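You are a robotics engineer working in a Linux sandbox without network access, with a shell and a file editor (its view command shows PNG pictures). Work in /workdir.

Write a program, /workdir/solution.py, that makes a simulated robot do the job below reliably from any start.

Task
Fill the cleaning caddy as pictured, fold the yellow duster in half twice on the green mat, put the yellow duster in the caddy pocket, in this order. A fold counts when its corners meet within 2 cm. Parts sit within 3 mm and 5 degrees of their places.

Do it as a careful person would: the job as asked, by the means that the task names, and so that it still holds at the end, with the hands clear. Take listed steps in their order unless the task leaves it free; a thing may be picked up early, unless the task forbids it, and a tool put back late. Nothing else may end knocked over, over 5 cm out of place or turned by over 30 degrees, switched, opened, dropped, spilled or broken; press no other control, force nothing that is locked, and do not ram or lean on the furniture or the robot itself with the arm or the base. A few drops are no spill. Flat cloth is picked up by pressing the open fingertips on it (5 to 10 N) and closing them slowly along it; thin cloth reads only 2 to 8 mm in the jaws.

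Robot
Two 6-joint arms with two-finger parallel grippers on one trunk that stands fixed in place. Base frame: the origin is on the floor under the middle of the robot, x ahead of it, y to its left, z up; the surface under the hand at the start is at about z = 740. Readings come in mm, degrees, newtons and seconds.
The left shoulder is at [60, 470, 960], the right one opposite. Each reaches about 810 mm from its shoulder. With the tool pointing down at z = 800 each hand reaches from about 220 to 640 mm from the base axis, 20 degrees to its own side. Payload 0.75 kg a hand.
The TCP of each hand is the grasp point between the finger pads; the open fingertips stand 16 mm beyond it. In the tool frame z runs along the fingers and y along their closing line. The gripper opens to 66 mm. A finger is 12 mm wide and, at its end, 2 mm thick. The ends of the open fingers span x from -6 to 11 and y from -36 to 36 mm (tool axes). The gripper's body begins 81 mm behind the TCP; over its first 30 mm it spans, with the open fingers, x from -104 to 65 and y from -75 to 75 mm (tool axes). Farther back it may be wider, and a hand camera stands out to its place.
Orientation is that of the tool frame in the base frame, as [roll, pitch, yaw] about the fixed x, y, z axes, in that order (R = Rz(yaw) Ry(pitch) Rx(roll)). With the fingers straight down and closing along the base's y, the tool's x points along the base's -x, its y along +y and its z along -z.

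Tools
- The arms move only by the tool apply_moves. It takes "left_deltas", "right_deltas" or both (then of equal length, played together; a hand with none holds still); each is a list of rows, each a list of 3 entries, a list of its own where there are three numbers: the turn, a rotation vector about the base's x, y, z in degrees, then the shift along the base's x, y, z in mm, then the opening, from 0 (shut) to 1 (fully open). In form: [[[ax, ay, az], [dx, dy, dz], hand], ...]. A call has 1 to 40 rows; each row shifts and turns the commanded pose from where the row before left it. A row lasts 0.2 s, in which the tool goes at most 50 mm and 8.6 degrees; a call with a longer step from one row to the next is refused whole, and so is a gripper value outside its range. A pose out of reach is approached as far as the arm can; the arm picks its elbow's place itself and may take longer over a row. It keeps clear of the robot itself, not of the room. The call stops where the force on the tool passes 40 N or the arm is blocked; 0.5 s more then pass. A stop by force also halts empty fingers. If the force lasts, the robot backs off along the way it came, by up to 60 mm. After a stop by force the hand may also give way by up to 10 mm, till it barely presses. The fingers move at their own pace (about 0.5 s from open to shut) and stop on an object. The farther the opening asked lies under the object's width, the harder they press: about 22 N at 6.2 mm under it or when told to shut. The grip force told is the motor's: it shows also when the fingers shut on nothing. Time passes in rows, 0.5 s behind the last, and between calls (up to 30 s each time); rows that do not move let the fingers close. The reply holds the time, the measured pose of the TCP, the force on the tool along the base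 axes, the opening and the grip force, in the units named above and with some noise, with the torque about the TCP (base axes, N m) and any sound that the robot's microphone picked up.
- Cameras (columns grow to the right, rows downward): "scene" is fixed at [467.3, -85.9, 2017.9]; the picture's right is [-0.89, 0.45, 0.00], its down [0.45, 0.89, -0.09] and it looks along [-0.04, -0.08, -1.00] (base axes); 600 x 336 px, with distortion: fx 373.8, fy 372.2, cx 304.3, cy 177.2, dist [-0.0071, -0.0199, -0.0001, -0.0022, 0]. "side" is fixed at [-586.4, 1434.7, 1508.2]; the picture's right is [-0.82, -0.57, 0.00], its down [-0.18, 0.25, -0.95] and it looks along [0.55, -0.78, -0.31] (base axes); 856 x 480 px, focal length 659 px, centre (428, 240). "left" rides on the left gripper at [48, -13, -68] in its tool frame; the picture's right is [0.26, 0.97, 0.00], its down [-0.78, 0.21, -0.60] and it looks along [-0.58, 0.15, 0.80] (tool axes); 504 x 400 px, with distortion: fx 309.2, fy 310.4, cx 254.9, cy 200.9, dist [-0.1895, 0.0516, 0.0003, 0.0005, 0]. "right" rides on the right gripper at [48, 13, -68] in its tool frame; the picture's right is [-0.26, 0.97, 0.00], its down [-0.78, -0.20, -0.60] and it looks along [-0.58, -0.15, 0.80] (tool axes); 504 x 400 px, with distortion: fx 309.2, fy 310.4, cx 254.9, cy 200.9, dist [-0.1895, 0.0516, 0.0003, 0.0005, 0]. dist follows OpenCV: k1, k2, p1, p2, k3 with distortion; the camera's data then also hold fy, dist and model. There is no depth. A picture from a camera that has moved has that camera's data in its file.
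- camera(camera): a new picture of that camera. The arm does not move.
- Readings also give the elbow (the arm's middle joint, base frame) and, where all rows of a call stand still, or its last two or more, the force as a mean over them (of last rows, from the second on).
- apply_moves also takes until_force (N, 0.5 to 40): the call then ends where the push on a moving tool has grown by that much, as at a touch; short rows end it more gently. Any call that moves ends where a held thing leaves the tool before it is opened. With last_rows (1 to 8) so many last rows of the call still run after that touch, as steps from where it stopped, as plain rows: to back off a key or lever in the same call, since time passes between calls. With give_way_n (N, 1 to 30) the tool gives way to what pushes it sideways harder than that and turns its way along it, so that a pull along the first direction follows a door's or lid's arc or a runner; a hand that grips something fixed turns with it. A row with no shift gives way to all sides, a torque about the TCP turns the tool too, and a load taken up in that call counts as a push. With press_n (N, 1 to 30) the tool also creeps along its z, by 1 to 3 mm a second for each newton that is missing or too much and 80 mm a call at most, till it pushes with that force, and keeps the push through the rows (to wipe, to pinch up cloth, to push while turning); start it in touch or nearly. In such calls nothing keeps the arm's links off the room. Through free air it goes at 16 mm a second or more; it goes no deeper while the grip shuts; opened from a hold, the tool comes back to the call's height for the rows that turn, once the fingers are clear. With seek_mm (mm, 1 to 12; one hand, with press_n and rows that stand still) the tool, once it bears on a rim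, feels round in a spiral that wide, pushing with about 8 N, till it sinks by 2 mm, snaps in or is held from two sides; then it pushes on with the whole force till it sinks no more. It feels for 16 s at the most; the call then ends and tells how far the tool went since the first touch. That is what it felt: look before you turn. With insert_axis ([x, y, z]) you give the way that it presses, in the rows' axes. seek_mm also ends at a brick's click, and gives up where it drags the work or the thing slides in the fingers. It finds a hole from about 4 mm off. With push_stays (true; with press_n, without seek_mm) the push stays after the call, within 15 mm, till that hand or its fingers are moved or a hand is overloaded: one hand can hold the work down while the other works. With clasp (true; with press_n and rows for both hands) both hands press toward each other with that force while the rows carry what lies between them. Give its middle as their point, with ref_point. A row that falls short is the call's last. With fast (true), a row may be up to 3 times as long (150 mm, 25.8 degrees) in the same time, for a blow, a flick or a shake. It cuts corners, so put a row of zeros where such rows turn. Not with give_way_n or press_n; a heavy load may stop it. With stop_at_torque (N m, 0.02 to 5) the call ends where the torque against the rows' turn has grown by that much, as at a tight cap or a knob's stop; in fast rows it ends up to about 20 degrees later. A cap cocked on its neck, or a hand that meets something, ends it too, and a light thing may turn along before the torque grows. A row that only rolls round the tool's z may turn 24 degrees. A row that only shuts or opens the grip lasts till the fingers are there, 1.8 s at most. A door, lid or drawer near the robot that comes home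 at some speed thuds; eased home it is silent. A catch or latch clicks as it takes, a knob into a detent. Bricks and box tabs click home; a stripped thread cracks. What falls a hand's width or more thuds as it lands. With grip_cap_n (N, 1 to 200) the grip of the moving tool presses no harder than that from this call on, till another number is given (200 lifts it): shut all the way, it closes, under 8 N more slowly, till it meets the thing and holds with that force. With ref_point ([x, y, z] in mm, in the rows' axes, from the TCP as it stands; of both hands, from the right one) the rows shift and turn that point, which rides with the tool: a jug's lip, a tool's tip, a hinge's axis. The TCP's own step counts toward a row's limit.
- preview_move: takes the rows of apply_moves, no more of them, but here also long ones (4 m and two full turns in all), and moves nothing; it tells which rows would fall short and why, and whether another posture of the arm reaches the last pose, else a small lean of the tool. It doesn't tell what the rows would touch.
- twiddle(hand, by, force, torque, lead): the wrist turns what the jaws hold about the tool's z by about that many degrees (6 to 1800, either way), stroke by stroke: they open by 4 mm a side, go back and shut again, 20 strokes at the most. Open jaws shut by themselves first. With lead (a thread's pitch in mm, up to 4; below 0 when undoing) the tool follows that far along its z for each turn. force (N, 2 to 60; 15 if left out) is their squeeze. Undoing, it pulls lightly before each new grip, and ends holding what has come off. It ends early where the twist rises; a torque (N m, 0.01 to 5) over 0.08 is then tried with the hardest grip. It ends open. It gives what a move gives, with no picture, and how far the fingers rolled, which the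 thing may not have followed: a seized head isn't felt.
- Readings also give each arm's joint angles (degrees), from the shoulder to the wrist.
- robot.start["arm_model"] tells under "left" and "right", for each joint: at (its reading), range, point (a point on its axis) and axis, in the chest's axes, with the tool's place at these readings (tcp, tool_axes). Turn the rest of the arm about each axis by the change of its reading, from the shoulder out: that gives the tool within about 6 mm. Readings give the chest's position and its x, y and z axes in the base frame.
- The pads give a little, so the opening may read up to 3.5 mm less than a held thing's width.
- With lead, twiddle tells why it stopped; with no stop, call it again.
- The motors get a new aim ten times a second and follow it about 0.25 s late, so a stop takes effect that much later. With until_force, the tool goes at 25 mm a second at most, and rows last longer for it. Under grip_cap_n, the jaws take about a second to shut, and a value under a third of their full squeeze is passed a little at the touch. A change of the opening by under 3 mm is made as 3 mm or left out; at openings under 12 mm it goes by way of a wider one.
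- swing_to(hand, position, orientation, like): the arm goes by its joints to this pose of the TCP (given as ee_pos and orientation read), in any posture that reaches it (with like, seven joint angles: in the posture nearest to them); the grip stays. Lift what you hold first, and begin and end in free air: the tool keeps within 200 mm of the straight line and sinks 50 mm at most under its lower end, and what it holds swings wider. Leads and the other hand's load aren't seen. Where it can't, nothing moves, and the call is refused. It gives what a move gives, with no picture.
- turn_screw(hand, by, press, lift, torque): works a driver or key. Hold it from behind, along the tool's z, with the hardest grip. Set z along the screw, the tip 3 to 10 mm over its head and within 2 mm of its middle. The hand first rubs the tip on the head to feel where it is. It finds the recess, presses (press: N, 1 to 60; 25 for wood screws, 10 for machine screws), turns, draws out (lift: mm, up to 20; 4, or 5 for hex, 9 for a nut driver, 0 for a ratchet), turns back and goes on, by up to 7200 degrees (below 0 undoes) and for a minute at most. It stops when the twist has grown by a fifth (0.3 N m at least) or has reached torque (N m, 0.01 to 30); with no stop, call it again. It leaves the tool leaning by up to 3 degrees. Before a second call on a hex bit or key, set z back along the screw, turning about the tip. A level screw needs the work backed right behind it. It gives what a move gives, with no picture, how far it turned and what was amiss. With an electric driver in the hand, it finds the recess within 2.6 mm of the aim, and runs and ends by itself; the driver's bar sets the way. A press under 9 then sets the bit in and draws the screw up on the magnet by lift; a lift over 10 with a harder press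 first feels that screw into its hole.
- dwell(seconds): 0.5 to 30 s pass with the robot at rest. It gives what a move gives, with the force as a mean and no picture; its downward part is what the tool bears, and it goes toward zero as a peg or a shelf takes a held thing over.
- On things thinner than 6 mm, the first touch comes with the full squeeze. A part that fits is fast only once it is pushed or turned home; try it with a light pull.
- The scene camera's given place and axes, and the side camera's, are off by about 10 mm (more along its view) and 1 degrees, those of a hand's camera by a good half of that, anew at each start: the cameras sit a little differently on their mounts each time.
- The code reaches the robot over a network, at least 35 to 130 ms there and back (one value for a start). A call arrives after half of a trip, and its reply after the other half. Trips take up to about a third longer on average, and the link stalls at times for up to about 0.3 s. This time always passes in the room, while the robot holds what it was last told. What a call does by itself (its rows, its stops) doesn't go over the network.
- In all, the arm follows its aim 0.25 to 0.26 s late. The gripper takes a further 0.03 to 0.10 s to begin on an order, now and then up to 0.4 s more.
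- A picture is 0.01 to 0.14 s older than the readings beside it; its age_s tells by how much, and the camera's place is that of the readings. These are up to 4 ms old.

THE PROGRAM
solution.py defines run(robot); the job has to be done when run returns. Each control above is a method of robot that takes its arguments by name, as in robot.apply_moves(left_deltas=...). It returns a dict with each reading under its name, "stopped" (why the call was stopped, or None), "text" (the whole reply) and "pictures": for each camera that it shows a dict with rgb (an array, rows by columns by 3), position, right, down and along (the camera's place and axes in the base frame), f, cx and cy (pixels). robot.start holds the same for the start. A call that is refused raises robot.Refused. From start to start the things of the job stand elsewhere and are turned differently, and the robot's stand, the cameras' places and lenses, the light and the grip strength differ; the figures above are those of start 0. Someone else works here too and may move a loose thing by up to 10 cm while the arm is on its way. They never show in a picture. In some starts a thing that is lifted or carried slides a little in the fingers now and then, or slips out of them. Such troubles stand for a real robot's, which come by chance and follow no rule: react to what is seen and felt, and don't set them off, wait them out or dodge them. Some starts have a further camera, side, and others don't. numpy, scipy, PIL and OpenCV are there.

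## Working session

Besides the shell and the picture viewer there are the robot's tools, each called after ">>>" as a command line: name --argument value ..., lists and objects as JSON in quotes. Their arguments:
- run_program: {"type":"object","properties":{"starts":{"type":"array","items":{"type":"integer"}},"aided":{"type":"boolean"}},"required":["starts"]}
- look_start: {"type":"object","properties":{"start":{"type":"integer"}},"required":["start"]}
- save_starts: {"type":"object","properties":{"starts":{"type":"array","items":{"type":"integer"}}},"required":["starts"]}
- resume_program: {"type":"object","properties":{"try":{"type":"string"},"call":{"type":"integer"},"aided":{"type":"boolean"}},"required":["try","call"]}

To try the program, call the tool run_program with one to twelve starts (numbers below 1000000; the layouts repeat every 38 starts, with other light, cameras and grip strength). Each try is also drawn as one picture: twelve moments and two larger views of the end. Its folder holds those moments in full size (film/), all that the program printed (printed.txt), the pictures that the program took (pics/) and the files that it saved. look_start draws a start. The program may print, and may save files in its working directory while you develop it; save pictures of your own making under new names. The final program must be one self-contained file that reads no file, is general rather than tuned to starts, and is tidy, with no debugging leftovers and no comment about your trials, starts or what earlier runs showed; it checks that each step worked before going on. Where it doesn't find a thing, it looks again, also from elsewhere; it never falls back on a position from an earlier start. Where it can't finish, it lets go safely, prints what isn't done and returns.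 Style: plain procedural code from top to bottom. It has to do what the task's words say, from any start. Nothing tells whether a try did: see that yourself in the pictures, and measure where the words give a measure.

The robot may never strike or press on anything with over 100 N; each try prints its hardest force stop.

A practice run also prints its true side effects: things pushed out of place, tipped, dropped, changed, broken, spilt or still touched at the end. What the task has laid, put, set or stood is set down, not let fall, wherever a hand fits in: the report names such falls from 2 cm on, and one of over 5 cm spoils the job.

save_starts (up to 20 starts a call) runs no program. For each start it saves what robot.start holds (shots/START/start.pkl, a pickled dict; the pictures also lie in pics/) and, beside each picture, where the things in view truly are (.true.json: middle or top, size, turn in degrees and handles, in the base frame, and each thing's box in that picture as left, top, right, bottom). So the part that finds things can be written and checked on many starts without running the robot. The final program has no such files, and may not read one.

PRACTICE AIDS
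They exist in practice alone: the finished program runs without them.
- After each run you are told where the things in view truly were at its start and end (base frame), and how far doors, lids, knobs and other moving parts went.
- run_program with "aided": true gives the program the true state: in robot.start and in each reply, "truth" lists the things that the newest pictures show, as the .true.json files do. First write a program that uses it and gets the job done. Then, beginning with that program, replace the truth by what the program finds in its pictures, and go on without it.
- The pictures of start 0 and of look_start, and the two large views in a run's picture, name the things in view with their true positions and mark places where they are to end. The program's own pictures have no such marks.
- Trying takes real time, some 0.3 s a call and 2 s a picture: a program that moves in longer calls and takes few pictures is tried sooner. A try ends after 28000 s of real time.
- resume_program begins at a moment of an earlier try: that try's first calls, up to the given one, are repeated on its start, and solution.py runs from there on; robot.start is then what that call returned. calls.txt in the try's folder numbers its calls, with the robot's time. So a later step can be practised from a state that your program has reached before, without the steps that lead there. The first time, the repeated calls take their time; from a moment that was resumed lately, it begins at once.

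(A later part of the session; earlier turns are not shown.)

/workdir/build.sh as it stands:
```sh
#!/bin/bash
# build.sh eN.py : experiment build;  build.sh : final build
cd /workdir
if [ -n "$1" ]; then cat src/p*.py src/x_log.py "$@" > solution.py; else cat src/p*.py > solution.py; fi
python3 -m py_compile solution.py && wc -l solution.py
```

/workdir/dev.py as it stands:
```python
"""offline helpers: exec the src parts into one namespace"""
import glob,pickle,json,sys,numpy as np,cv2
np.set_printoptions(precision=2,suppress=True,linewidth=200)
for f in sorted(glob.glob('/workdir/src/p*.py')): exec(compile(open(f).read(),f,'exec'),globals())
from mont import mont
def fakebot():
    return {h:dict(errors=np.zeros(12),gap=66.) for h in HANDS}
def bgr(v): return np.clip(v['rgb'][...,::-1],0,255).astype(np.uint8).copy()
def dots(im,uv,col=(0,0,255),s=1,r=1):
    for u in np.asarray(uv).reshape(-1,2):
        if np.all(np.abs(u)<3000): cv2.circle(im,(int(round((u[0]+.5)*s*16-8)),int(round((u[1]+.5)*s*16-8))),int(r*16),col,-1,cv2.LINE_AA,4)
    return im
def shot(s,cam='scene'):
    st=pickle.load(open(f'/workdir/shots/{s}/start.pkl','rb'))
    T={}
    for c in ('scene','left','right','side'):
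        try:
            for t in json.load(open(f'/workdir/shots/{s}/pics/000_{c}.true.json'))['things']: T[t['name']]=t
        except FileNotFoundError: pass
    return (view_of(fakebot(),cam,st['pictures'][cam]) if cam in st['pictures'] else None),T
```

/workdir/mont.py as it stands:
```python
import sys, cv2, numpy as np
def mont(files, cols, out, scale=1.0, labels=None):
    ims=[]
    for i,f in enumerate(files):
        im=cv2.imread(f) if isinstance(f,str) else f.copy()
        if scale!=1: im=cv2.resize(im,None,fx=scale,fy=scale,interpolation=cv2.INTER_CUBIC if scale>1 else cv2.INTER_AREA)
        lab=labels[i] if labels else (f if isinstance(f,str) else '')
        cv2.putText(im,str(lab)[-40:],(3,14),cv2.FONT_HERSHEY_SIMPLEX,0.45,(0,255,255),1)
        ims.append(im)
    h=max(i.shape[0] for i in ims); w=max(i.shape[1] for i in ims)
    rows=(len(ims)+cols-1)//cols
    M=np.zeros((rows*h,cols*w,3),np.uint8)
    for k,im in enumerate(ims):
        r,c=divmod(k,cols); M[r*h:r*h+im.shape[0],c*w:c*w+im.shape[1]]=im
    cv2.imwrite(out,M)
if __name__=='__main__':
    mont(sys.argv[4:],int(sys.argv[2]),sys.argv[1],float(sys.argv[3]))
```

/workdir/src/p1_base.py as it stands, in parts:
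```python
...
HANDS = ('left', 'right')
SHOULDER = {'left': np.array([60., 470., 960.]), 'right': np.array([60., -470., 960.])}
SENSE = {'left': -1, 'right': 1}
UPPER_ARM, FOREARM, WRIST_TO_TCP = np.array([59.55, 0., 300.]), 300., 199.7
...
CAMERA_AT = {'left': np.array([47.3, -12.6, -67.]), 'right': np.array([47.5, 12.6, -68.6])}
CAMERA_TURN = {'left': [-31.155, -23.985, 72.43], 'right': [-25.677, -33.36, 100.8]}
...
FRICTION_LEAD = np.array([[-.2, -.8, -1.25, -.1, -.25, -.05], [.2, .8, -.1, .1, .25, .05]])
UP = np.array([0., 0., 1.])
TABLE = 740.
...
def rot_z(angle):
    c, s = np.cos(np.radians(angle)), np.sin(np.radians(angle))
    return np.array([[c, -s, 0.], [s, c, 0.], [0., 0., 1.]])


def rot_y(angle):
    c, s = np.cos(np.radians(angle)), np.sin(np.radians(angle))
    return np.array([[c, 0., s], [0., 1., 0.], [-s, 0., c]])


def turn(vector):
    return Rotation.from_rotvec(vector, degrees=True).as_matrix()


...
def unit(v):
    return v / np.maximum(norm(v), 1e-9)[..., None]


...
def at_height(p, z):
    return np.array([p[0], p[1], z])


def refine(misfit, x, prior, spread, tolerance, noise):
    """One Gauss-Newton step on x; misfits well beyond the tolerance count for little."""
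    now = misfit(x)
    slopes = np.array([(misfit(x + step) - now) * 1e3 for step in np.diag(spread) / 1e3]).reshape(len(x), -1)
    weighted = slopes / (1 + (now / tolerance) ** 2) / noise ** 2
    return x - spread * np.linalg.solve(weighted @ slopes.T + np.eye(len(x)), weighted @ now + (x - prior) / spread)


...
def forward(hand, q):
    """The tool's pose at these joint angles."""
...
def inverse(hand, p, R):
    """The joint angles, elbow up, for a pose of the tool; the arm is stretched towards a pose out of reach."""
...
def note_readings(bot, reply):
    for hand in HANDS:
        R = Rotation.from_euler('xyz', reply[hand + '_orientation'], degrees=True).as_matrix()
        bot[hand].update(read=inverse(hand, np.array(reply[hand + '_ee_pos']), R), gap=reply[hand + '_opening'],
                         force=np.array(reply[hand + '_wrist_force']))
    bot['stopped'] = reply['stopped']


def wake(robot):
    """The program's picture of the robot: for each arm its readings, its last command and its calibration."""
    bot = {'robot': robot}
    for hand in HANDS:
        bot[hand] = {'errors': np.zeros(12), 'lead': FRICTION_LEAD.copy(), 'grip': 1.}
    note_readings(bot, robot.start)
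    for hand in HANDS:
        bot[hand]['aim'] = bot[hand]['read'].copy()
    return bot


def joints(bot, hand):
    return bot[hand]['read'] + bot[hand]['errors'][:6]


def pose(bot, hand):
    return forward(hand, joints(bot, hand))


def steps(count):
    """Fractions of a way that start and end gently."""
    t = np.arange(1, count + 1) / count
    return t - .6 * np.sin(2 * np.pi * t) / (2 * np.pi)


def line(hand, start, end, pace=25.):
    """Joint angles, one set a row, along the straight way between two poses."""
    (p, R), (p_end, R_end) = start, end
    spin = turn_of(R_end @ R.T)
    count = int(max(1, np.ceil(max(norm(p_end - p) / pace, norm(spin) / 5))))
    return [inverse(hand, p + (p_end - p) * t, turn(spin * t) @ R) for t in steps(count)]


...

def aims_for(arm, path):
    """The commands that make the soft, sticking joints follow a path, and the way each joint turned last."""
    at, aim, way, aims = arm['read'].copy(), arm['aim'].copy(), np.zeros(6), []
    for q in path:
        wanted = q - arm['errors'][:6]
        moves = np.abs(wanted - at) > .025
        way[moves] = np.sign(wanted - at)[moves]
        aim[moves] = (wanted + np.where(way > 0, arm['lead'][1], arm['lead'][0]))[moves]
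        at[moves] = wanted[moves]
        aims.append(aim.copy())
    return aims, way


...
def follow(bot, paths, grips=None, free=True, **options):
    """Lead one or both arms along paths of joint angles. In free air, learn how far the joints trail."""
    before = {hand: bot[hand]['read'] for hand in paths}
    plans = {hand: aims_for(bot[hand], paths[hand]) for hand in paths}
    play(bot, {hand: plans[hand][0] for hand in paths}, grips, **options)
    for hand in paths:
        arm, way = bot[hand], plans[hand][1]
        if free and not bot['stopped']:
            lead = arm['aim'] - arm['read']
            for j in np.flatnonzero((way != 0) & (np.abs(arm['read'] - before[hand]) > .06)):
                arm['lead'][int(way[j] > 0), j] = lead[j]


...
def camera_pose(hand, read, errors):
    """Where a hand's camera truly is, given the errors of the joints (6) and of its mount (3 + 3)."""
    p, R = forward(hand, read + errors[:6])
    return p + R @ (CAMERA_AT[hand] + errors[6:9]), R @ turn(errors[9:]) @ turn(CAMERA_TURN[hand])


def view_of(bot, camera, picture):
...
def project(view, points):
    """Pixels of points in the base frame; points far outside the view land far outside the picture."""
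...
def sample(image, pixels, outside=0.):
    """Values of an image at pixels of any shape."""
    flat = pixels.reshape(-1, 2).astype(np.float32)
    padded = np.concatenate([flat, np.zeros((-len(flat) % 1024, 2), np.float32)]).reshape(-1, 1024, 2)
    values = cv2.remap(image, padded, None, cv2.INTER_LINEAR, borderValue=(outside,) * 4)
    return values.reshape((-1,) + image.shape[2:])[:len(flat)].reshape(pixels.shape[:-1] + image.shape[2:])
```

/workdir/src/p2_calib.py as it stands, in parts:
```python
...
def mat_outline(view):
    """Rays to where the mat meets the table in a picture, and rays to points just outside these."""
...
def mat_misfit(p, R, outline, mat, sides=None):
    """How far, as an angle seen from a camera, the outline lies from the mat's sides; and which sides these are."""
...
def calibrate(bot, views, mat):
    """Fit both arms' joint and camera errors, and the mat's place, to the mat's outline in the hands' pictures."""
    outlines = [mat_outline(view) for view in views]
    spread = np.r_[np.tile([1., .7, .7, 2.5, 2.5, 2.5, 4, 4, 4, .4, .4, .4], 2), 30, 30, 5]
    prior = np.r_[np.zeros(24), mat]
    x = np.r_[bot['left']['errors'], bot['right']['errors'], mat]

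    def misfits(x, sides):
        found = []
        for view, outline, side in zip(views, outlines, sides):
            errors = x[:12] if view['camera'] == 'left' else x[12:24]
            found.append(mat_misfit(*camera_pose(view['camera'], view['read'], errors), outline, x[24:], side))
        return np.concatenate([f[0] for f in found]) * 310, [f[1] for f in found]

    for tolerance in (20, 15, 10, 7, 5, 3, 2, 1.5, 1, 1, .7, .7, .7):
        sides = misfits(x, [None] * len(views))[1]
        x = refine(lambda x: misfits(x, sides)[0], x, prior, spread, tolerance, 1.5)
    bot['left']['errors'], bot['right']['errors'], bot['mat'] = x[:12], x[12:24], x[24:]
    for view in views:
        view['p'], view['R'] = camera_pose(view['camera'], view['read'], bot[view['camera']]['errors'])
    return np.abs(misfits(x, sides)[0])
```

```bash
cd /workdir
cat >> dev.py <<'E'
def load(run):
    """views (with calibration as it was at the end) and truth of a logged run"""
    L=pickle.load(open(f'/workdir/runs/{run}/log.pkl','rb')); bot=fakebot(); V=[]; T={}
    for e in L:
        if 'bot' in e:
            for h in HANDS: bot[h]['errors']=e['bot'][h]['errors']
            bot['mat']=e['mat']
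    for e in L:
        for t in e['reply'].get('truth',[]): T.setdefault(t['name'],t)
        if e['call']=='camera':
            c=e['kw']['camera']
            for h in HANDS: bot[h]['gap']=float(e['bot'][h]['gap'])
            v=view_of(bot,c,e['reply']['pictures'][c]); v['tag']=e['tag']; v['n']=e['n']; v['truth']={t['name']:t for t in e['reply'].get('truth',[])}; V.append(v)
    return bot,V,T,L
E
cat > t_model.py <<'E'
from dev import *
from scipy.optimize import least_squares
def tau_of(h,q):
    s=SENSE[h]; R0=rot_z(s*q[0]); R1=R0@rot_y(q[1]); S=SHOULDER[h]; e=S+R1@UPPER_ARM; R2=R1@rot_y(q[2]); w=e+R2[:,2]*300; R3=R2@rot_z(s*q[3]); R4=R3@rot_y(q[4]); R5=R4@rot_z(s*q[5])
    axes=[s*R0[:,2],R0[:,1],R0[:,1],s*R2[:,2],R3[:,1],s*R4[:,2]]; pts=[S,S,e,w,w,w]
    coms=[(1,S+R1@np.array([20,0,200]),.79),(2,e+R2[:,2]*105,.32),(3,e+R2[:,2]*250,.41),(4,w+R4[:,2]*45,.115),(5,w+R5@np.array([-12,0,100]),.6)]
    return np.array([sum(axes[j]@np.cross(c-pts[j],[0,0,-9.81*m])/1000 for k,c,m in coms if k>=j) for j in range(6)])
G=dict(base=(3,5),tilt=(2,.5),link=(4,3),comp=(6,.5),back=(6,.5),scale=(6,1),sin=(12,1),dirn=(6,.3),twist=(5,.5))
def campose(h,v,x,use):
    X={};i=12
    for k in G:
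        X[k]=x[i:i+G[k][0]] if k in use else np.zeros(G[k][0]); i+=G[k][0]*(k in use)
    r=v['read']; q=r+x[:6]+X['comp']*v['tau']+X['back']*np.tanh(v['tau']/.05)+X['scale']*r/100+X['sin'][:6]*np.sin(np.radians(r))+X['sin'][6:]*np.cos(np.radians(r))+X['dirn']*v['dir']
    s=SENSE[h]; tw=X['twist']; rx=lambda a:turn([a,0,0]) if a else np.eye(3)
    R=turn([*X['tilt'],0])@rot_z(s*q[0])@rx(tw[0])@rot_y(q[1]); p=SHOULDER[h]+X['base']+R@(UPPER_ARM+[0,X['link'][2],X['link'][0]]); R=R@rx(tw[1])@rot_z(tw[2])@rot_y(q[2]); p=p+R@[X['link'][3],0,300+X['link'][1]]
    R=R@rot_z(s*q[3])@rx(tw[3])@rot_y(q[4])@rx(tw[4])@rot_z(s*q[5]); p=p+R[:,2]*WRIST_TO_TCP
    return p+R@(CAMERA_AT[h]+x[6:9]),R@turn(x[9:12])@turn(CAMERA_TURN[h])
D=[]
for s in (0,3,12,18,21,26):
    bot,V,T,L=load(f'008_start{s}'); mat=np.r_[T['green mat']['top'][:2],0]
    for h in HANDS:
        W=[v for v in V if v['camera']==h and v['tag']=='mat']
        for v in W:
            o=mat_outline(v); e,sd=mat_misfit(v['p'],v['R'],o,bot['mat']); k=(np.abs(e)*310<2.5)&(sd!=0); k&=np.arange(len(k))%2==0
            v['o']=(o[0][k],o[1][k]); v['sd']=sd[k]; v['tau']=tau_of(h,v['read'])
            m=[e for e in L if e['n']<v['n'] and e['call']=='apply_moves'][-2:]; q=[np.array(e['reply'][h+'_joint angles'])[[0,1,3,4,5,6]] for e in m]; v['dir']=np.sign(q[1]-q[0])
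        D.append((s,h,W,mat,bot[h]['errors']))
for use in ([],['base'],['base','tilt'],['link'],['comp'],['back'],['scale'],['sin'],['dirn'],['twist'],['comp','back'],['comp','back','link'],['comp','back','base'],['comp','back','scale']):
    sp=np.r_[[1.,.7,.7,2.5,2.5,2.5,4,4,4,.4,.4,.4],[G[k][1] for k in G if k in use for _ in range(G[k][0])]]; out=[];XS=[]
    for s,h,W,mat,e0 in D:
        f=lambda x:np.concatenate([mat_misfit(*campose(h,v,x,use),v['o'],mat,v['sd'])[0] for v in W])*310
        x=np.r_[e0,np.zeros(len(sp)-12)]
        for t in (5,1,.5,.5): x=refine(f,x,0*x,sp,t,.7)
        out.append(np.median(np.abs(f(x)))); XS.append(x)
    print(use,np.array(out),'mean %.3f'%np.mean(out),flush=True)
    if len(sys.argv)>1 and use==sys.argv[1].split(','): print(np.array(XS))
E
time python3 t_model.py comp,back
```

```text
[] [0.23 0.29 0.2  0.32 0.19 0.24 0.26 0.3  0.25 0.42 0.25 0.46] mean 0.285
['base'] [0.17 0.18 0.13 0.18 0.14 0.15 0.21 0.19 0.17 0.18 0.17 0.16] mean 0.168
['base', 'tilt'] [0.16 0.11 0.13 0.12 0.12 0.12 0.16 0.18 0.16 0.14 0.14 0.16] mean 0.141
['link'] [0.19 0.14 0.18 0.18 0.16 0.14 0.27 0.25 0.16 0.31 0.18 0.19] mean 0.197
['comp'] [0.19 0.18 0.19 0.18 0.15 0.21 0.25 0.22 0.19 0.27 0.25 0.36] mean 0.220
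['back'] [0.18 0.17 0.18 0.27 0.15 0.19 0.23 0.28 0.2  0.29 0.24 0.37] mean 0.230
['scale'] [0.16 0.15 0.17 0.16 0.12 0.19 0.26 0.21 0.19 0.24 0.22 0.26] mean 0.194
['sin'] [0.12 0.14 0.14 0.12 0.12 0.17 0.24 0.18 0.17 0.2  0.22 0.21] mean 0.169
['dirn'] [0.19 0.17 0.19 0.22 0.13 0.18 0.26 0.22 0.18 0.33 0.23 0.32] mean 0.219
['twist'] [0.18 0.25 0.17 0.24 0.15 0.18 0.19 0.23 0.21 0.38 0.25 0.31] mean 0.228
['comp', 'back'] [0.15 0.15 0.18 0.17 0.14 0.21 0.23 0.19 0.16 0.25 0.23 0.33] mean 0.199
[[-0.96 -0.28 -0.07  2.7   0.32  1.74 -5.22 -8.38 -1.22 -0.5  -0.37  0.04  0.    0.02  0.05 -0.42 -0.19 -0.    0.   -0.15 -0.04  0.12  0.05 -0.01]
 [ 0.34 -0.15 -0.46 -0.14 -0.99 -1.21 -4.01  1.22  0.99  0.19 -0.08 -0.05  0.    0.03  0.31  0.32  0.42  0.07  0.   -0.08 -0.24  0.02 -0.1  -0.01]
 [-1.36 -0.41  0.39  2.61  0.69  0.11 -7.26  1.82  7.59 -0.66  0.38 -0.    0.    0.01  0.   -0.18 -0.17 -0.06  0.   -0.21  0.2   0.01  0.01 -0.11]
 [ 0.87  0.39  0.15 -2.86  0.39  2.46 -4.73  4.01  1.04 -0.28  0.28  0.02  0.   -0.06 -0.15 -0.35  0.1  -0.05  0.    0.2   0.08 -0.03 -0.03 -0.05]
 [-0.51 -0.19 -0.1   2.19 -0.29  1.22  1.24  0.81 -3.96 -0.05 -0.51 -0.04  0.    0.01  0.04  0.12 -0.17  0.01  0.   -0.1  -0.05 -0.07 -0.01 -0.02]
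 [-0.55  0.14 -0.36  0.38  1.47 -2.77  2.51  6.44 -0.84  0.01  0.24 -0.12  0.   -0.01  0.08 -0.63  0.25  0.    0.    0.07 -0.18  0.07 -0.   -0.05]
 [-0.4  -0.09 -0.36  1.11  1.49  3.83  7.63 -2.93 -7.33  0.12  0.09 -0.09  0.    0.01 -0.04 -0.17 -0.04  0.05  0.   -0.04 -0.18  0.07  0.   -0.15]
 [-0.7  -0.11 -0.34  3.09 -0.58 -2.45  2.18  1.84 -5.31 -0.21  0.27 -0.07  0.    0.06  0.07  0.14  0.08  0.01  0.   -0.06 -0.17  0.07 -0.02  0.18]
 [-1.45 -0.32  0.1   3.41  0.34 -0.19  2.19 -2.74 -4.83 -0.36 -0.69  0.02  0.    0.05  0.11 -0.22 -0.25 -0.01  0.   -0.16  0.05  0.04  0.09 -0.01]
 [ 0.26 -0.22 -0.26  0.98 -1.07  2.15 -1.97  2.98  4.99  0.13 -0.12  0.03  0.    0.04  0.18  0.33  0.77  0.11  0.   -0.11 -0.13  0.09 -0.12  0.14]
 [ 2.16  0.59 -0.14 -6.51 -0.3   0.65 -3.15 -0.15  1.1   0.07 -0.48 -0.01  0.   -0.06 -0.1   0.2  -0.03  0.01  0.    0.3  -0.07 -0.02  0.02 -0.17]
 [-1.04 -0.53  0.22  3.59 -1.73  2.04  4.29 -0.96 -1.5   0.36 -0.16  0.07  0.    0.08  0.14  0.27  0.02 -0.01  0.   -0.27  0.11  0.01 -0.05  0.24]]
['comp', 'back', 'link'] [0.13 0.1  0.15 0.12 0.11 0.13 0.2  0.18 0.15 0.18 0.17 0.17] mean 0.150
['comp', 'back', 'base'] [0.14 0.14 0.12 0.14 0.12 0.12 0.2  0.17 0.15 0.15 0.18 0.14] mean 0.146
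['comp', 'back', 'scale'] [0.12 0.12 0.14 0.13 0.1  0.16 0.2  0.17 0.16 0.18 0.18 0.23] mean 0.158
real	0m42.680s
user	0m41.518s
sys	0m1.388s
```

```bash
cd /workdir && sed -i "s/^for use in .*/for use in (['base','tilt'],['base','tilt','link'],['base','tilt','comp'],['base','tilt','back'],['base','tilt','scale'],['base','tilt','dirn'],['base','tilt','twist'],['base','tilt','link','comp','back','dirn']):/" t_model.py && python3 t_model.py base,tilt
```

```text
['base', 'tilt'] [0.16 0.11 0.13 0.12 0.12 0.12 0.16 0.18 0.16 0.14 0.14 0.16] mean 0.141
[[-0.66  0.03 -0.1   2.71  0.27  2.04 -5.94 -7.98  0.72 -0.35 -0.36  0.03  1.76  4.21 -1.01 -0.28 -0.21]
 [ 0.22 -0.49  0.35 -0.15 -0.9  -1.34 -5.38  0.08  2.93  0.11 -0.02 -0.05 -0.98 -2.13 -2.08  0.39  0.28]
 [-0.94 -0.15  0.49  2.62  0.62  0.45 -7.52  2.11  7.92 -0.49  0.42 -0.01  3.21  3.21  1.38 -0.14 -0.23]
 [ 0.68  0.56  0.04 -2.88  0.29  2.26 -3.49  4.09 -1.96 -0.26  0.26  0.02  0.75  3.82 -0.56  0.07 -0.41]
 [-0.71 -0.07 -0.15  2.14 -0.31  1.07  0.55  1.1  -1.66 -0.08 -0.49 -0.04 -2.71  1.31 -0.18 -0.32  0.04]
 [-0.12  0.03  0.05  0.43  1.52 -2.4   2.23  6.03 -1.49 -0.17  0.26 -0.11  4.92 -2.25 -1.84  0.24 -0.03]
 [-0.29 -0.31 -0.6   1.08  1.46  3.81  6.82 -1.84 -5.6   0.23  0.09 -0.1   2.09  2.93 -0.22 -0.3   0.56]
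 [-0.73 -0.01 -0.55  2.99 -0.58 -2.35  0.6   1.08 -1.49 -0.29  0.32 -0.07 -3.78 -3.75 -1.71  0.21  0.15]
 [-1.04  0.26  0.27  3.41  0.3   0.23  1.4  -3.1  -2.71 -0.26 -0.69  0.02  0.27  4.1  -0.15 -0.08 -0.59]
 [-0.22 -0.3  -0.22  0.92 -0.93  1.74 -2.18  2.18  7.57  0.21 -0.21  0.02 -5.15 -0.82 -1.76  0.08  0.34]
 [ 1.79  0.25 -0.26 -6.54 -0.29  0.46 -3.   -1.27 -2.6  -0.14 -0.35  0.01 -2.52 -6.9  -0.47  0.43 -0.37]
 [-1.15  0.13  0.03  3.51 -1.69  2.03  3.5  -1.28  3.61  0.34 -0.29  0.07 -6.36 -3.71  0.82  0.16 -0.14]]
['base', 'tilt', 'link'] [0.12 0.09 0.09 0.1  0.1  0.1  0.12 0.15 0.14 0.12 0.11 0.15] mean 0.117
['base', 'tilt', 'comp'] [0.13 0.09 0.13 0.1  0.11 0.12 0.15 0.16 0.12 0.12 0.12 0.14] mean 0.125
['base', 'tilt', 'back'] [0.13 0.11 0.13 0.11 0.11 0.12 0.12 0.16 0.15 0.13 0.13 0.15] mean 0.130
['base', 'tilt', 'scale'] [0.12 0.09 0.11 0.1  0.11 0.1  0.13 0.16 0.13 0.12 0.13 0.15] mean 0.121
['base', 'tilt', 'dirn'] [0.14 0.09 0.13 0.11 0.11 0.09 0.14 0.16 0.13 0.12 0.12 0.14] mean 0.124
['base', 'tilt', 'twist'] [0.14 0.12 0.11 0.1  0.1  0.07 0.14 0.11 0.14 0.13 0.1  0.13] mean 0.116
['base', 'tilt', 'link', 'comp', 'back', 'dirn'] [0.09 0.07 0.07 0.08 0.08 0.07 0.09 0.1  0.1  0.09 0.09 0.1 ] mean 0.087
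```

```bash
cd /workdir && python3 - <<'E'
s=open('src/p1_base.py').read()
s=s.replace("""UP = np.array([0., 0., 1.])""","""# The likely size of an arm's errors: its joints (6), its camera's place and turn (3 + 3), its foot's place and lean (3 + 2).
ERROR_SPREAD = np.array([1., .4, .4, 2.5, 1.5, 2.5, 4, 4, 4, .35, .35, .1, 3.5, 3.5, 1.2, .3, .3])
UP = np.array([0., 0., 1.])""")
s=s.replace("'errors': np.zeros(12)","'errors': 0 * ERROR_SPREAD")
a=s.index("    for hand in HANDS:\n        bot[hand]['aim'] = bot[hand]['read'].copy()"); b=s.index("def steps(")
s=s[:a]+'''    for hand in HANDS:
        anchor(bot, hand)
    return bot


def anchor(bot, hand):
    """Rows only shift the command, so set it outright, to where the hand is now."""
    arm = bot[hand]
    arm['aim'] = arm['read'] + arm['lead'].mean(0)
    p, R = forward(hand, arm['aim'])
    angles = Rotation.from_matrix(R).as_euler('xyz', degrees=True)
    note_readings(bot, bot['robot'].swing_to(hand=hand, position=p.tolist(), orientation=angles.tolist(),
                                             like=np.insert(arm['read'], 2, 0).tolist()))


def true_pose(hand, read, errors):
    p, R = forward(hand, read + errors[:6])
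    lean = turn([*errors[15:], 0])
    return SHOULDER[hand] + errors[12:15] + lean @ (p - SHOULDER[hand]), lean @ R


def reading_for(hand, p, R, errors):
    lean = turn([*errors[15:], 0])
    return inverse(hand, SHOULDER[hand] + (p - SHOULDER[hand] - errors[12:15]) @ lean, lean.T @ R) - errors[:6]


def pose(bot, hand):
    return true_pose(hand, bot[hand]['read'], bot[hand]['errors'])


def joints(bot, hand):
    """The joint angles that would put a faultless arm's tool where this one's is."""
    return inverse(hand, *pose(bot, hand))


'''+s[b:]
s=s.replace("def aims_for(arm, path):","def aims_for(hand, arm, path):").replace("wanted = q - arm['errors'][:6]","wanted = reading_for(hand, *forward(hand, q), arm['errors'])").replace("aims_for(bot[hand], paths[hand])","aims_for(hand, bot[hand], paths[hand])")
s=s.replace('''    """Where a hand's camera truly is, given the errors of the joints (6) and of its mount (3 + 3)."""
    p, R = forward(hand, read + errors[:6])
    return p + R @ (CAMERA_AT[hand] + errors[6:9]), R @ turn(errors[9:]) @ turn(CAMERA_TURN[hand])''','''    p, R = true_pose(hand, read, errors)
    return p + R @ (CAMERA_AT[hand] + errors[6:9]), R @ turn(errors[9:12]) @ turn(CAMERA_TURN[hand])''')
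open('src/p1_base.py','w').write(s)
s=open('src/p2_calib.py').read()
s=s.replace("np.r_[np.tile([1., .7, .7, 2.5, 2.5, 2.5, 4, 4, 4, .4, .4, .4], 2), 30, 30, 5]","np.r_[ERROR_SPREAD, ERROR_SPREAD, 50, 50, 5]")
s=s.replace("np.r_[np.zeros(24), mat]","np.r_[0 * ERROR_SPREAD, 0 * ERROR_SPREAD, mat]")
s=s.replace("errors = x[:12] if view['camera'] == 'left' else x[12:24]","errors = x[:-3].reshape(2, -1)[HANDS.index(view['camera'])]").replace("outline, x[24:], side","outline, x[-3:], side")
s=s.replace("bot['left']['errors'], bot['right']['errors'], bot['mat'] = x[:12], x[12:24], x[24:]","(bot['left']['errors'], bot['right']['errors']), bot['mat'] = x[:-3].reshape(2, -1), x[-3:]")
s=s.replace("tolerance, 1.5)","tolerance, 1.)")
open('src/p2_calib.py','w').write(s)
s=open('dev.py').read()
s=s.replace("errors=np.zeros(12)","errors=0*ERROR_SPREAD").replace("bot[h]['errors']=e['bot'][h]['errors']","bot[h]['errors']=np.r_[e['bot'][h]['errors'],np.zeros(5)][:17]")
s+='''def load8(s):
    """run 008 recalibrated with the present code (cached)"""
    import os
    bot,V,T,L=load(f'008_start{s}'); f=f'/workdir/v/cal8_{s}.pkl'
    if not os.path.exists(f):
        calibrate(bot,[v for v in V if v['tag']=='mat'],bot['mat']); pickle.dump(bot,open(f,'wb'))
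    bot=pickle.load(open(f,'rb'))
    for v in V:
        if v['camera'] in HANDS: v['p'],v['R']=camera_pose(v['camera'],v['read'],bot[v['camera']]['errors'])
    return bot,V,T
'''
open('dev.py','w').write(s)
E
cat > t_tip.py <<'E'
from dev import *
ims=[]
for s in (0,3,12,18,21,26):
    bot,V,T=load8(s); print(s,bot['mat'],T['green mat']['top'],bot['left']['errors'],bot['right']['errors'],sep='\n  ')
    for h in HANDS:
        W=[v for v in V if v['camera']==h]; med=np.percentile([v['rgb'] for v in W],70,axis=0).astype(np.float32)
        v=W[0]; p,R=true_pose(h,v['read'],bot[h]['errors']); row=[]
        for side in (-1,1):
            X,Z=np.meshgrid(np.arange(-15,15,.15),np.arange(22,-8,-.15)); P=np.stack([X,0*X+side*33,Z],-1)
            im=np.clip(sample(med,project(v,p+P@R.T))[...,::-1]*1.5,0,255).astype(np.uint8).copy()
            for x in (-6,0,6): cv2.line(im,(int((x+15)/.15),0),(int((x+15)/.15),200),(0,0,255))
            for z in (16,0): cv2.line(im,(0,int((22-z)/.15)),(200,int((22-z)/.15)),(0,0,255))
            ims.append(im)
mont(ims,8,'v/a.png',1,['']*len(ims))
E
python3 t_tip.py
```

```text
0
  [ 409.91 -185.57    0.08]
  [410.0, -185.0, 742.0]
  [-0.76 -0.01 -0.09  2.71  0.27  2.   -5.95 -8.06  0.64 -0.37 -0.35  0.    0.77  2.95 -0.62 -0.23 -0.17]
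  [ 0.28 -0.46  0.33 -0.15 -0.9  -1.4  -5.29  0.2   2.92  0.13 -0.03 -0.   -0.76 -2.94 -1.76  0.35  0.29]
3
  [457.57 -88.01   0.06]
  [460.0, -85.0, 742.0]
  [-0.9  -0.04  0.47  2.64  0.63  0.56 -7.12  1.98  6.99 -0.47  0.41 -0.    1.23 -0.35  1.57 -0.1  -0.36]
  [ 0.75  0.55  0.04 -2.88  0.29  2.28 -3.5   4.09 -1.93 -0.26  0.26  0.   -1.24  0.35 -0.55  0.07 -0.4 ]
12
  [459.01  12.14  -0.51]
  [460.0, 15.0, 742.0]
  [-0.27  0.1  -0.23  2.14 -0.31  1.    0.61  1.17 -2.1  -0.1  -0.47 -0.   -0.24  1.13  0.73 -0.28 -0.01]
  [-0.6  -0.06  0.09  0.42  1.53 -2.45  2.32  6.32 -2.13 -0.16  0.28 -0.01  0.25 -1.13 -1.47  0.13  0.01]
18
  [461.98 -31.92   0.47]
  [460.0, -35.0, 742.0]
  [-0.73 -0.38 -0.53  1.08  1.45  3.95  6.58 -1.75 -5.57  0.24  0.12 -0.01  0.19  2.9  -0.69 -0.31  0.56]
  [-0.49  0.21 -0.64  2.95 -0.6  -2.64  0.75  0.85 -1.27 -0.27  0.31 -0.   -0.18 -2.9  -1.24  0.37  0.13]
21
  [462.85 -85.11   0.25]
  [460.0, -85.0, 742.0]
  [-1.25  0.21  0.29  3.41  0.29  0.26  1.4  -3.1  -2.78 -0.24 -0.69  0.    0.94  2.33 -0.08 -0.04 -0.6 ]
  [-0.01 -0.23 -0.25  0.92 -0.94  1.72 -1.98  2.26  7.53  0.24 -0.22  0.   -0.92 -2.33 -1.35  0.05  0.32]
26
  [465.29 -75.95   0.49]
  [460.0, -85.0, 742.0]
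  [ 1.32  0.27 -0.26 -6.55 -0.29  0.5  -2.75 -1.42 -3.04 -0.14 -0.37  0.   -1.48 -1.59 -0.35  0.45 -0.37]
  [-0.68  0.31  0.01  3.49 -1.74  2.06  3.63 -1.74  3.97  0.28 -0.32  0.    1.47  1.58  0.59  0.28 -0.29]
```

View /workdir/v/a.png

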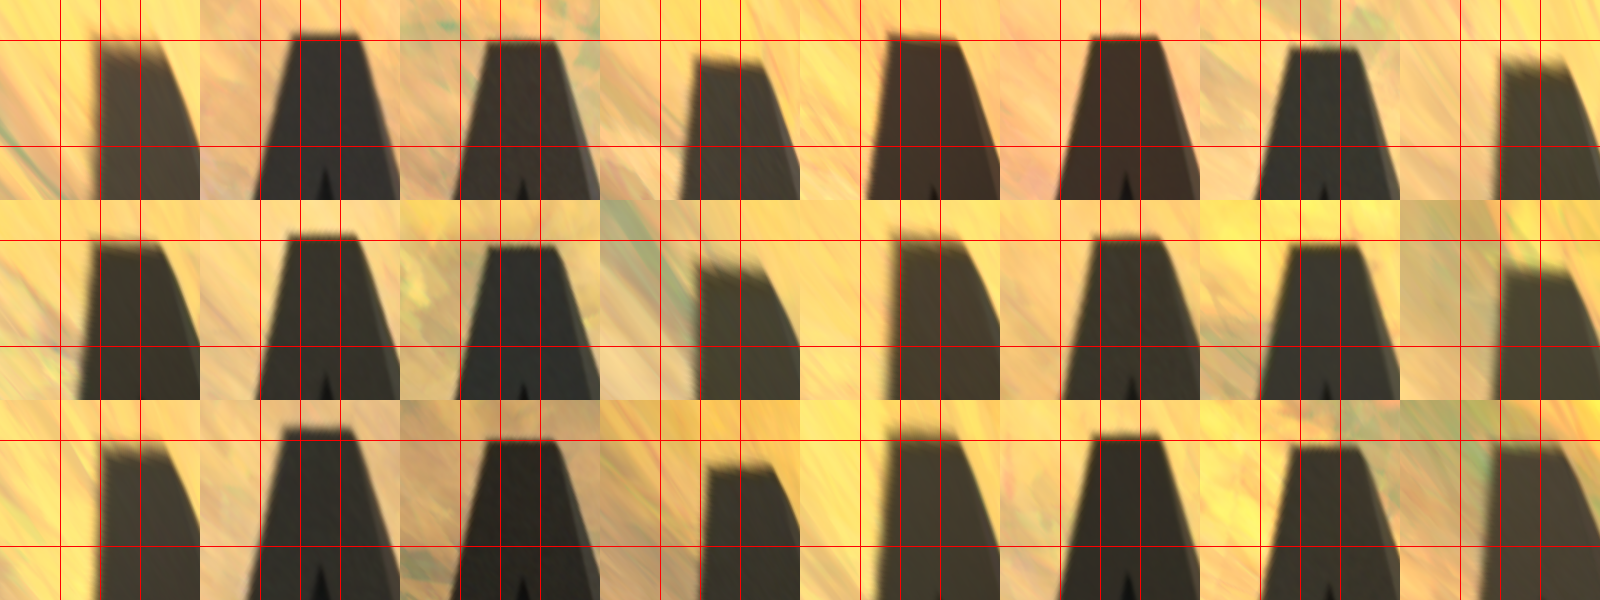

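```bash
cd /workdir && python3 - <<'E'
from dev import *
L=pickle.load(open('runs/008_start18/log.pkl','rb'))+pickle.load(open('runs/008_start3/log.pkl','rb'))
for h in HANDS:
    A=[]
    for e in L:
        if e['call']=='apply_moves' and h+'_deltas' in e['kw']:
            r=e['reply']; p,R=forward(h,np.array(r[h+'_joint angles'])[[0,1,3,4,5,6]]); A.append(np.r_[(r[h+'_ee_pos']-p)@R,r[h+'_ee_pos']-p])
    print(h,np.mean(A,0),np.std(A,0))
names=['contact spray can','key polish bottle','swab tube','key brush','head cleaner bottle','fader grease pot','dust blower','cleaning cassette box','screen wipes pack']
ims=[]
for s in (0,3,18,21):
    bot,V,T=load8(s); M=np.array(T['green mat']['top']); 
    for n in names:
        v=[v for v in V if v['tag']==n][0]; c=np.array(T[n]['centre']); c=at_height(bot['mat'],0)+rot_z(bot['mat'][2])@(c-at_height(M,0)); c[2]=T[n]['foot_top_z'][0]
        d=unit(at_height(c-v['p'],0)); u=np.array([d[1],-d[0],0])
        U,Z=np.meshgrid(np.arange(-34,34,1/3),np.arange(135,-25,-1/3))
        im=np.clip(sample(v['rgb'],project(v,c+U[...,None]*u+Z[...,None]*UP))[...,::-1]*1.2,0,255).astype(np.uint8).copy()
        for z in range(0,130,10): cv2.line(im,(0,(135-z)*3),(12 if z%50 else 25,(135-z)*3),(0,0,255)); cv2.circle(im,(102,(135-z)*3),1,(0,255,255),-1)
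        ims.append(im)
mont(ims[:27],9,'v/a.png',1,['']*27)
E
```

```text
left [-0.15  0.03  0.01  0.06 -0.01 -0.02] [0.27 0.25 0.28 0.21 0.27 0.34]
right [-0.05 -0.02  0.05  0.01 -0.02 -0.05] [0.22 0.25 0.22 0.21 0.24 0.23]Traceback (most recent call last):
  File "<stdin>", line 14, in <module>
IndexError: list index out of range
```

View /workdir/v/a.png

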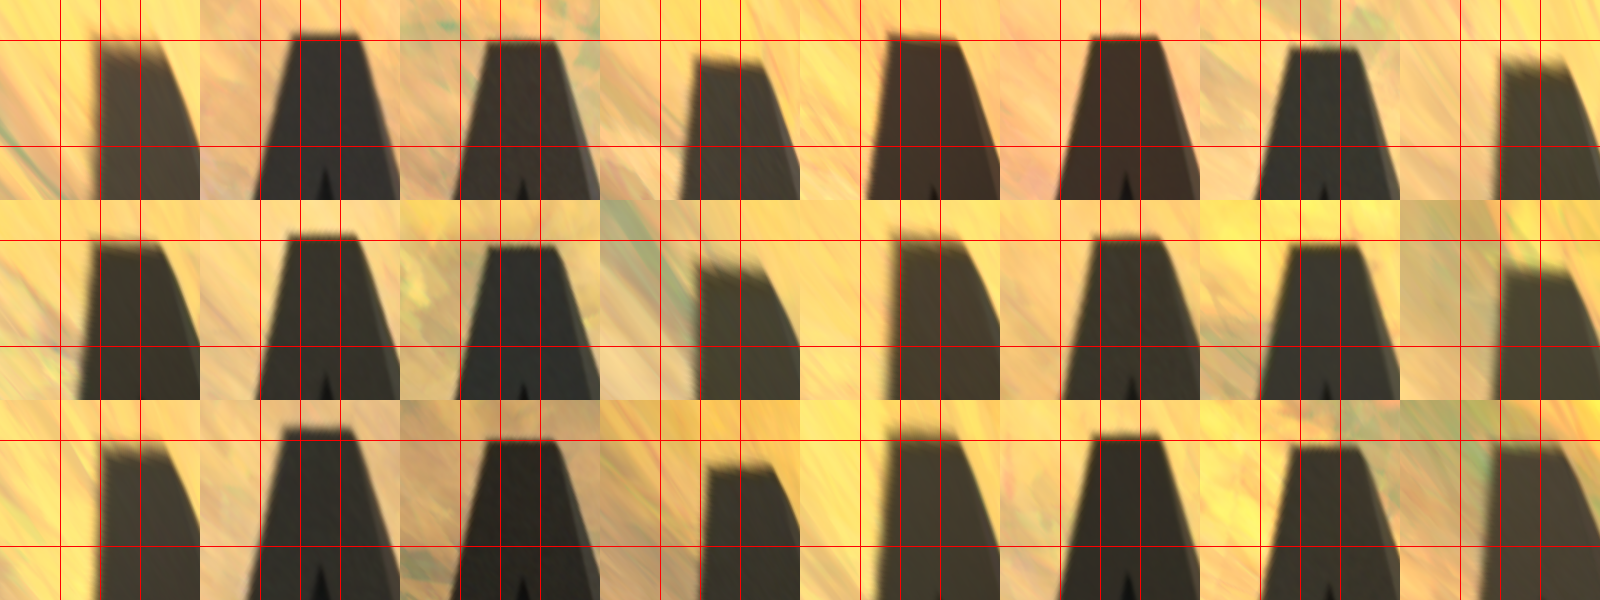

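```bash
cd /workdir && cat >> dev.py <<'E'
NAMES=['contact spray can','key polish bottle','swab tube','key brush','head cleaner bottle','fader grease pot','dust blower','cleaning cassette box','screen wipes pack']
def to_cal(bot,T,c):
    """truth point -> calibrated frame"""
    return at_height(bot['mat'],0)+rot_z(bot['mat'][2])@(np.array(c,float)-at_height(T['green mat']['top'],0))
E
python3 - <<'E'
from dev import *
ims=[]
for s in (0,3,18):
    bot,V,T=load8(s)
    for n in NAMES:
        v=[v for v in V if v['tag']==n]
        if not v: ims.append(ims[-1]*0); continue
        v=v[0]; c=to_cal(bot,T,T[n]['centre']); c[2]=T[n]['foot_top_z'][0]
        d=unit(at_height(c-v['p'],0)); u=np.array([d[1],-d[0],0])
        U,Z=np.meshgrid(np.arange(-34,34,1/3),np.arange(135,-25,-1/3))
        im=np.clip(sample(v['rgb'],project(v,c+U[...,None]*u+Z[...,None]*UP))[...,::-1]*1.2,0,255).astype(np.uint8).copy()
        for z in range(0,130,10): cv2.line(im,(0,(135-z)*3),(12 if z%50 else 25,(135-z)*3),(0,0,255)); cv2.circle(im,(102,(135-z)*3),1,(0,255,255),-1)
        ims.append(im)
mont(ims[:27],9,'v/a.png',1,['']*27)
E
```

```text
(no output)
```

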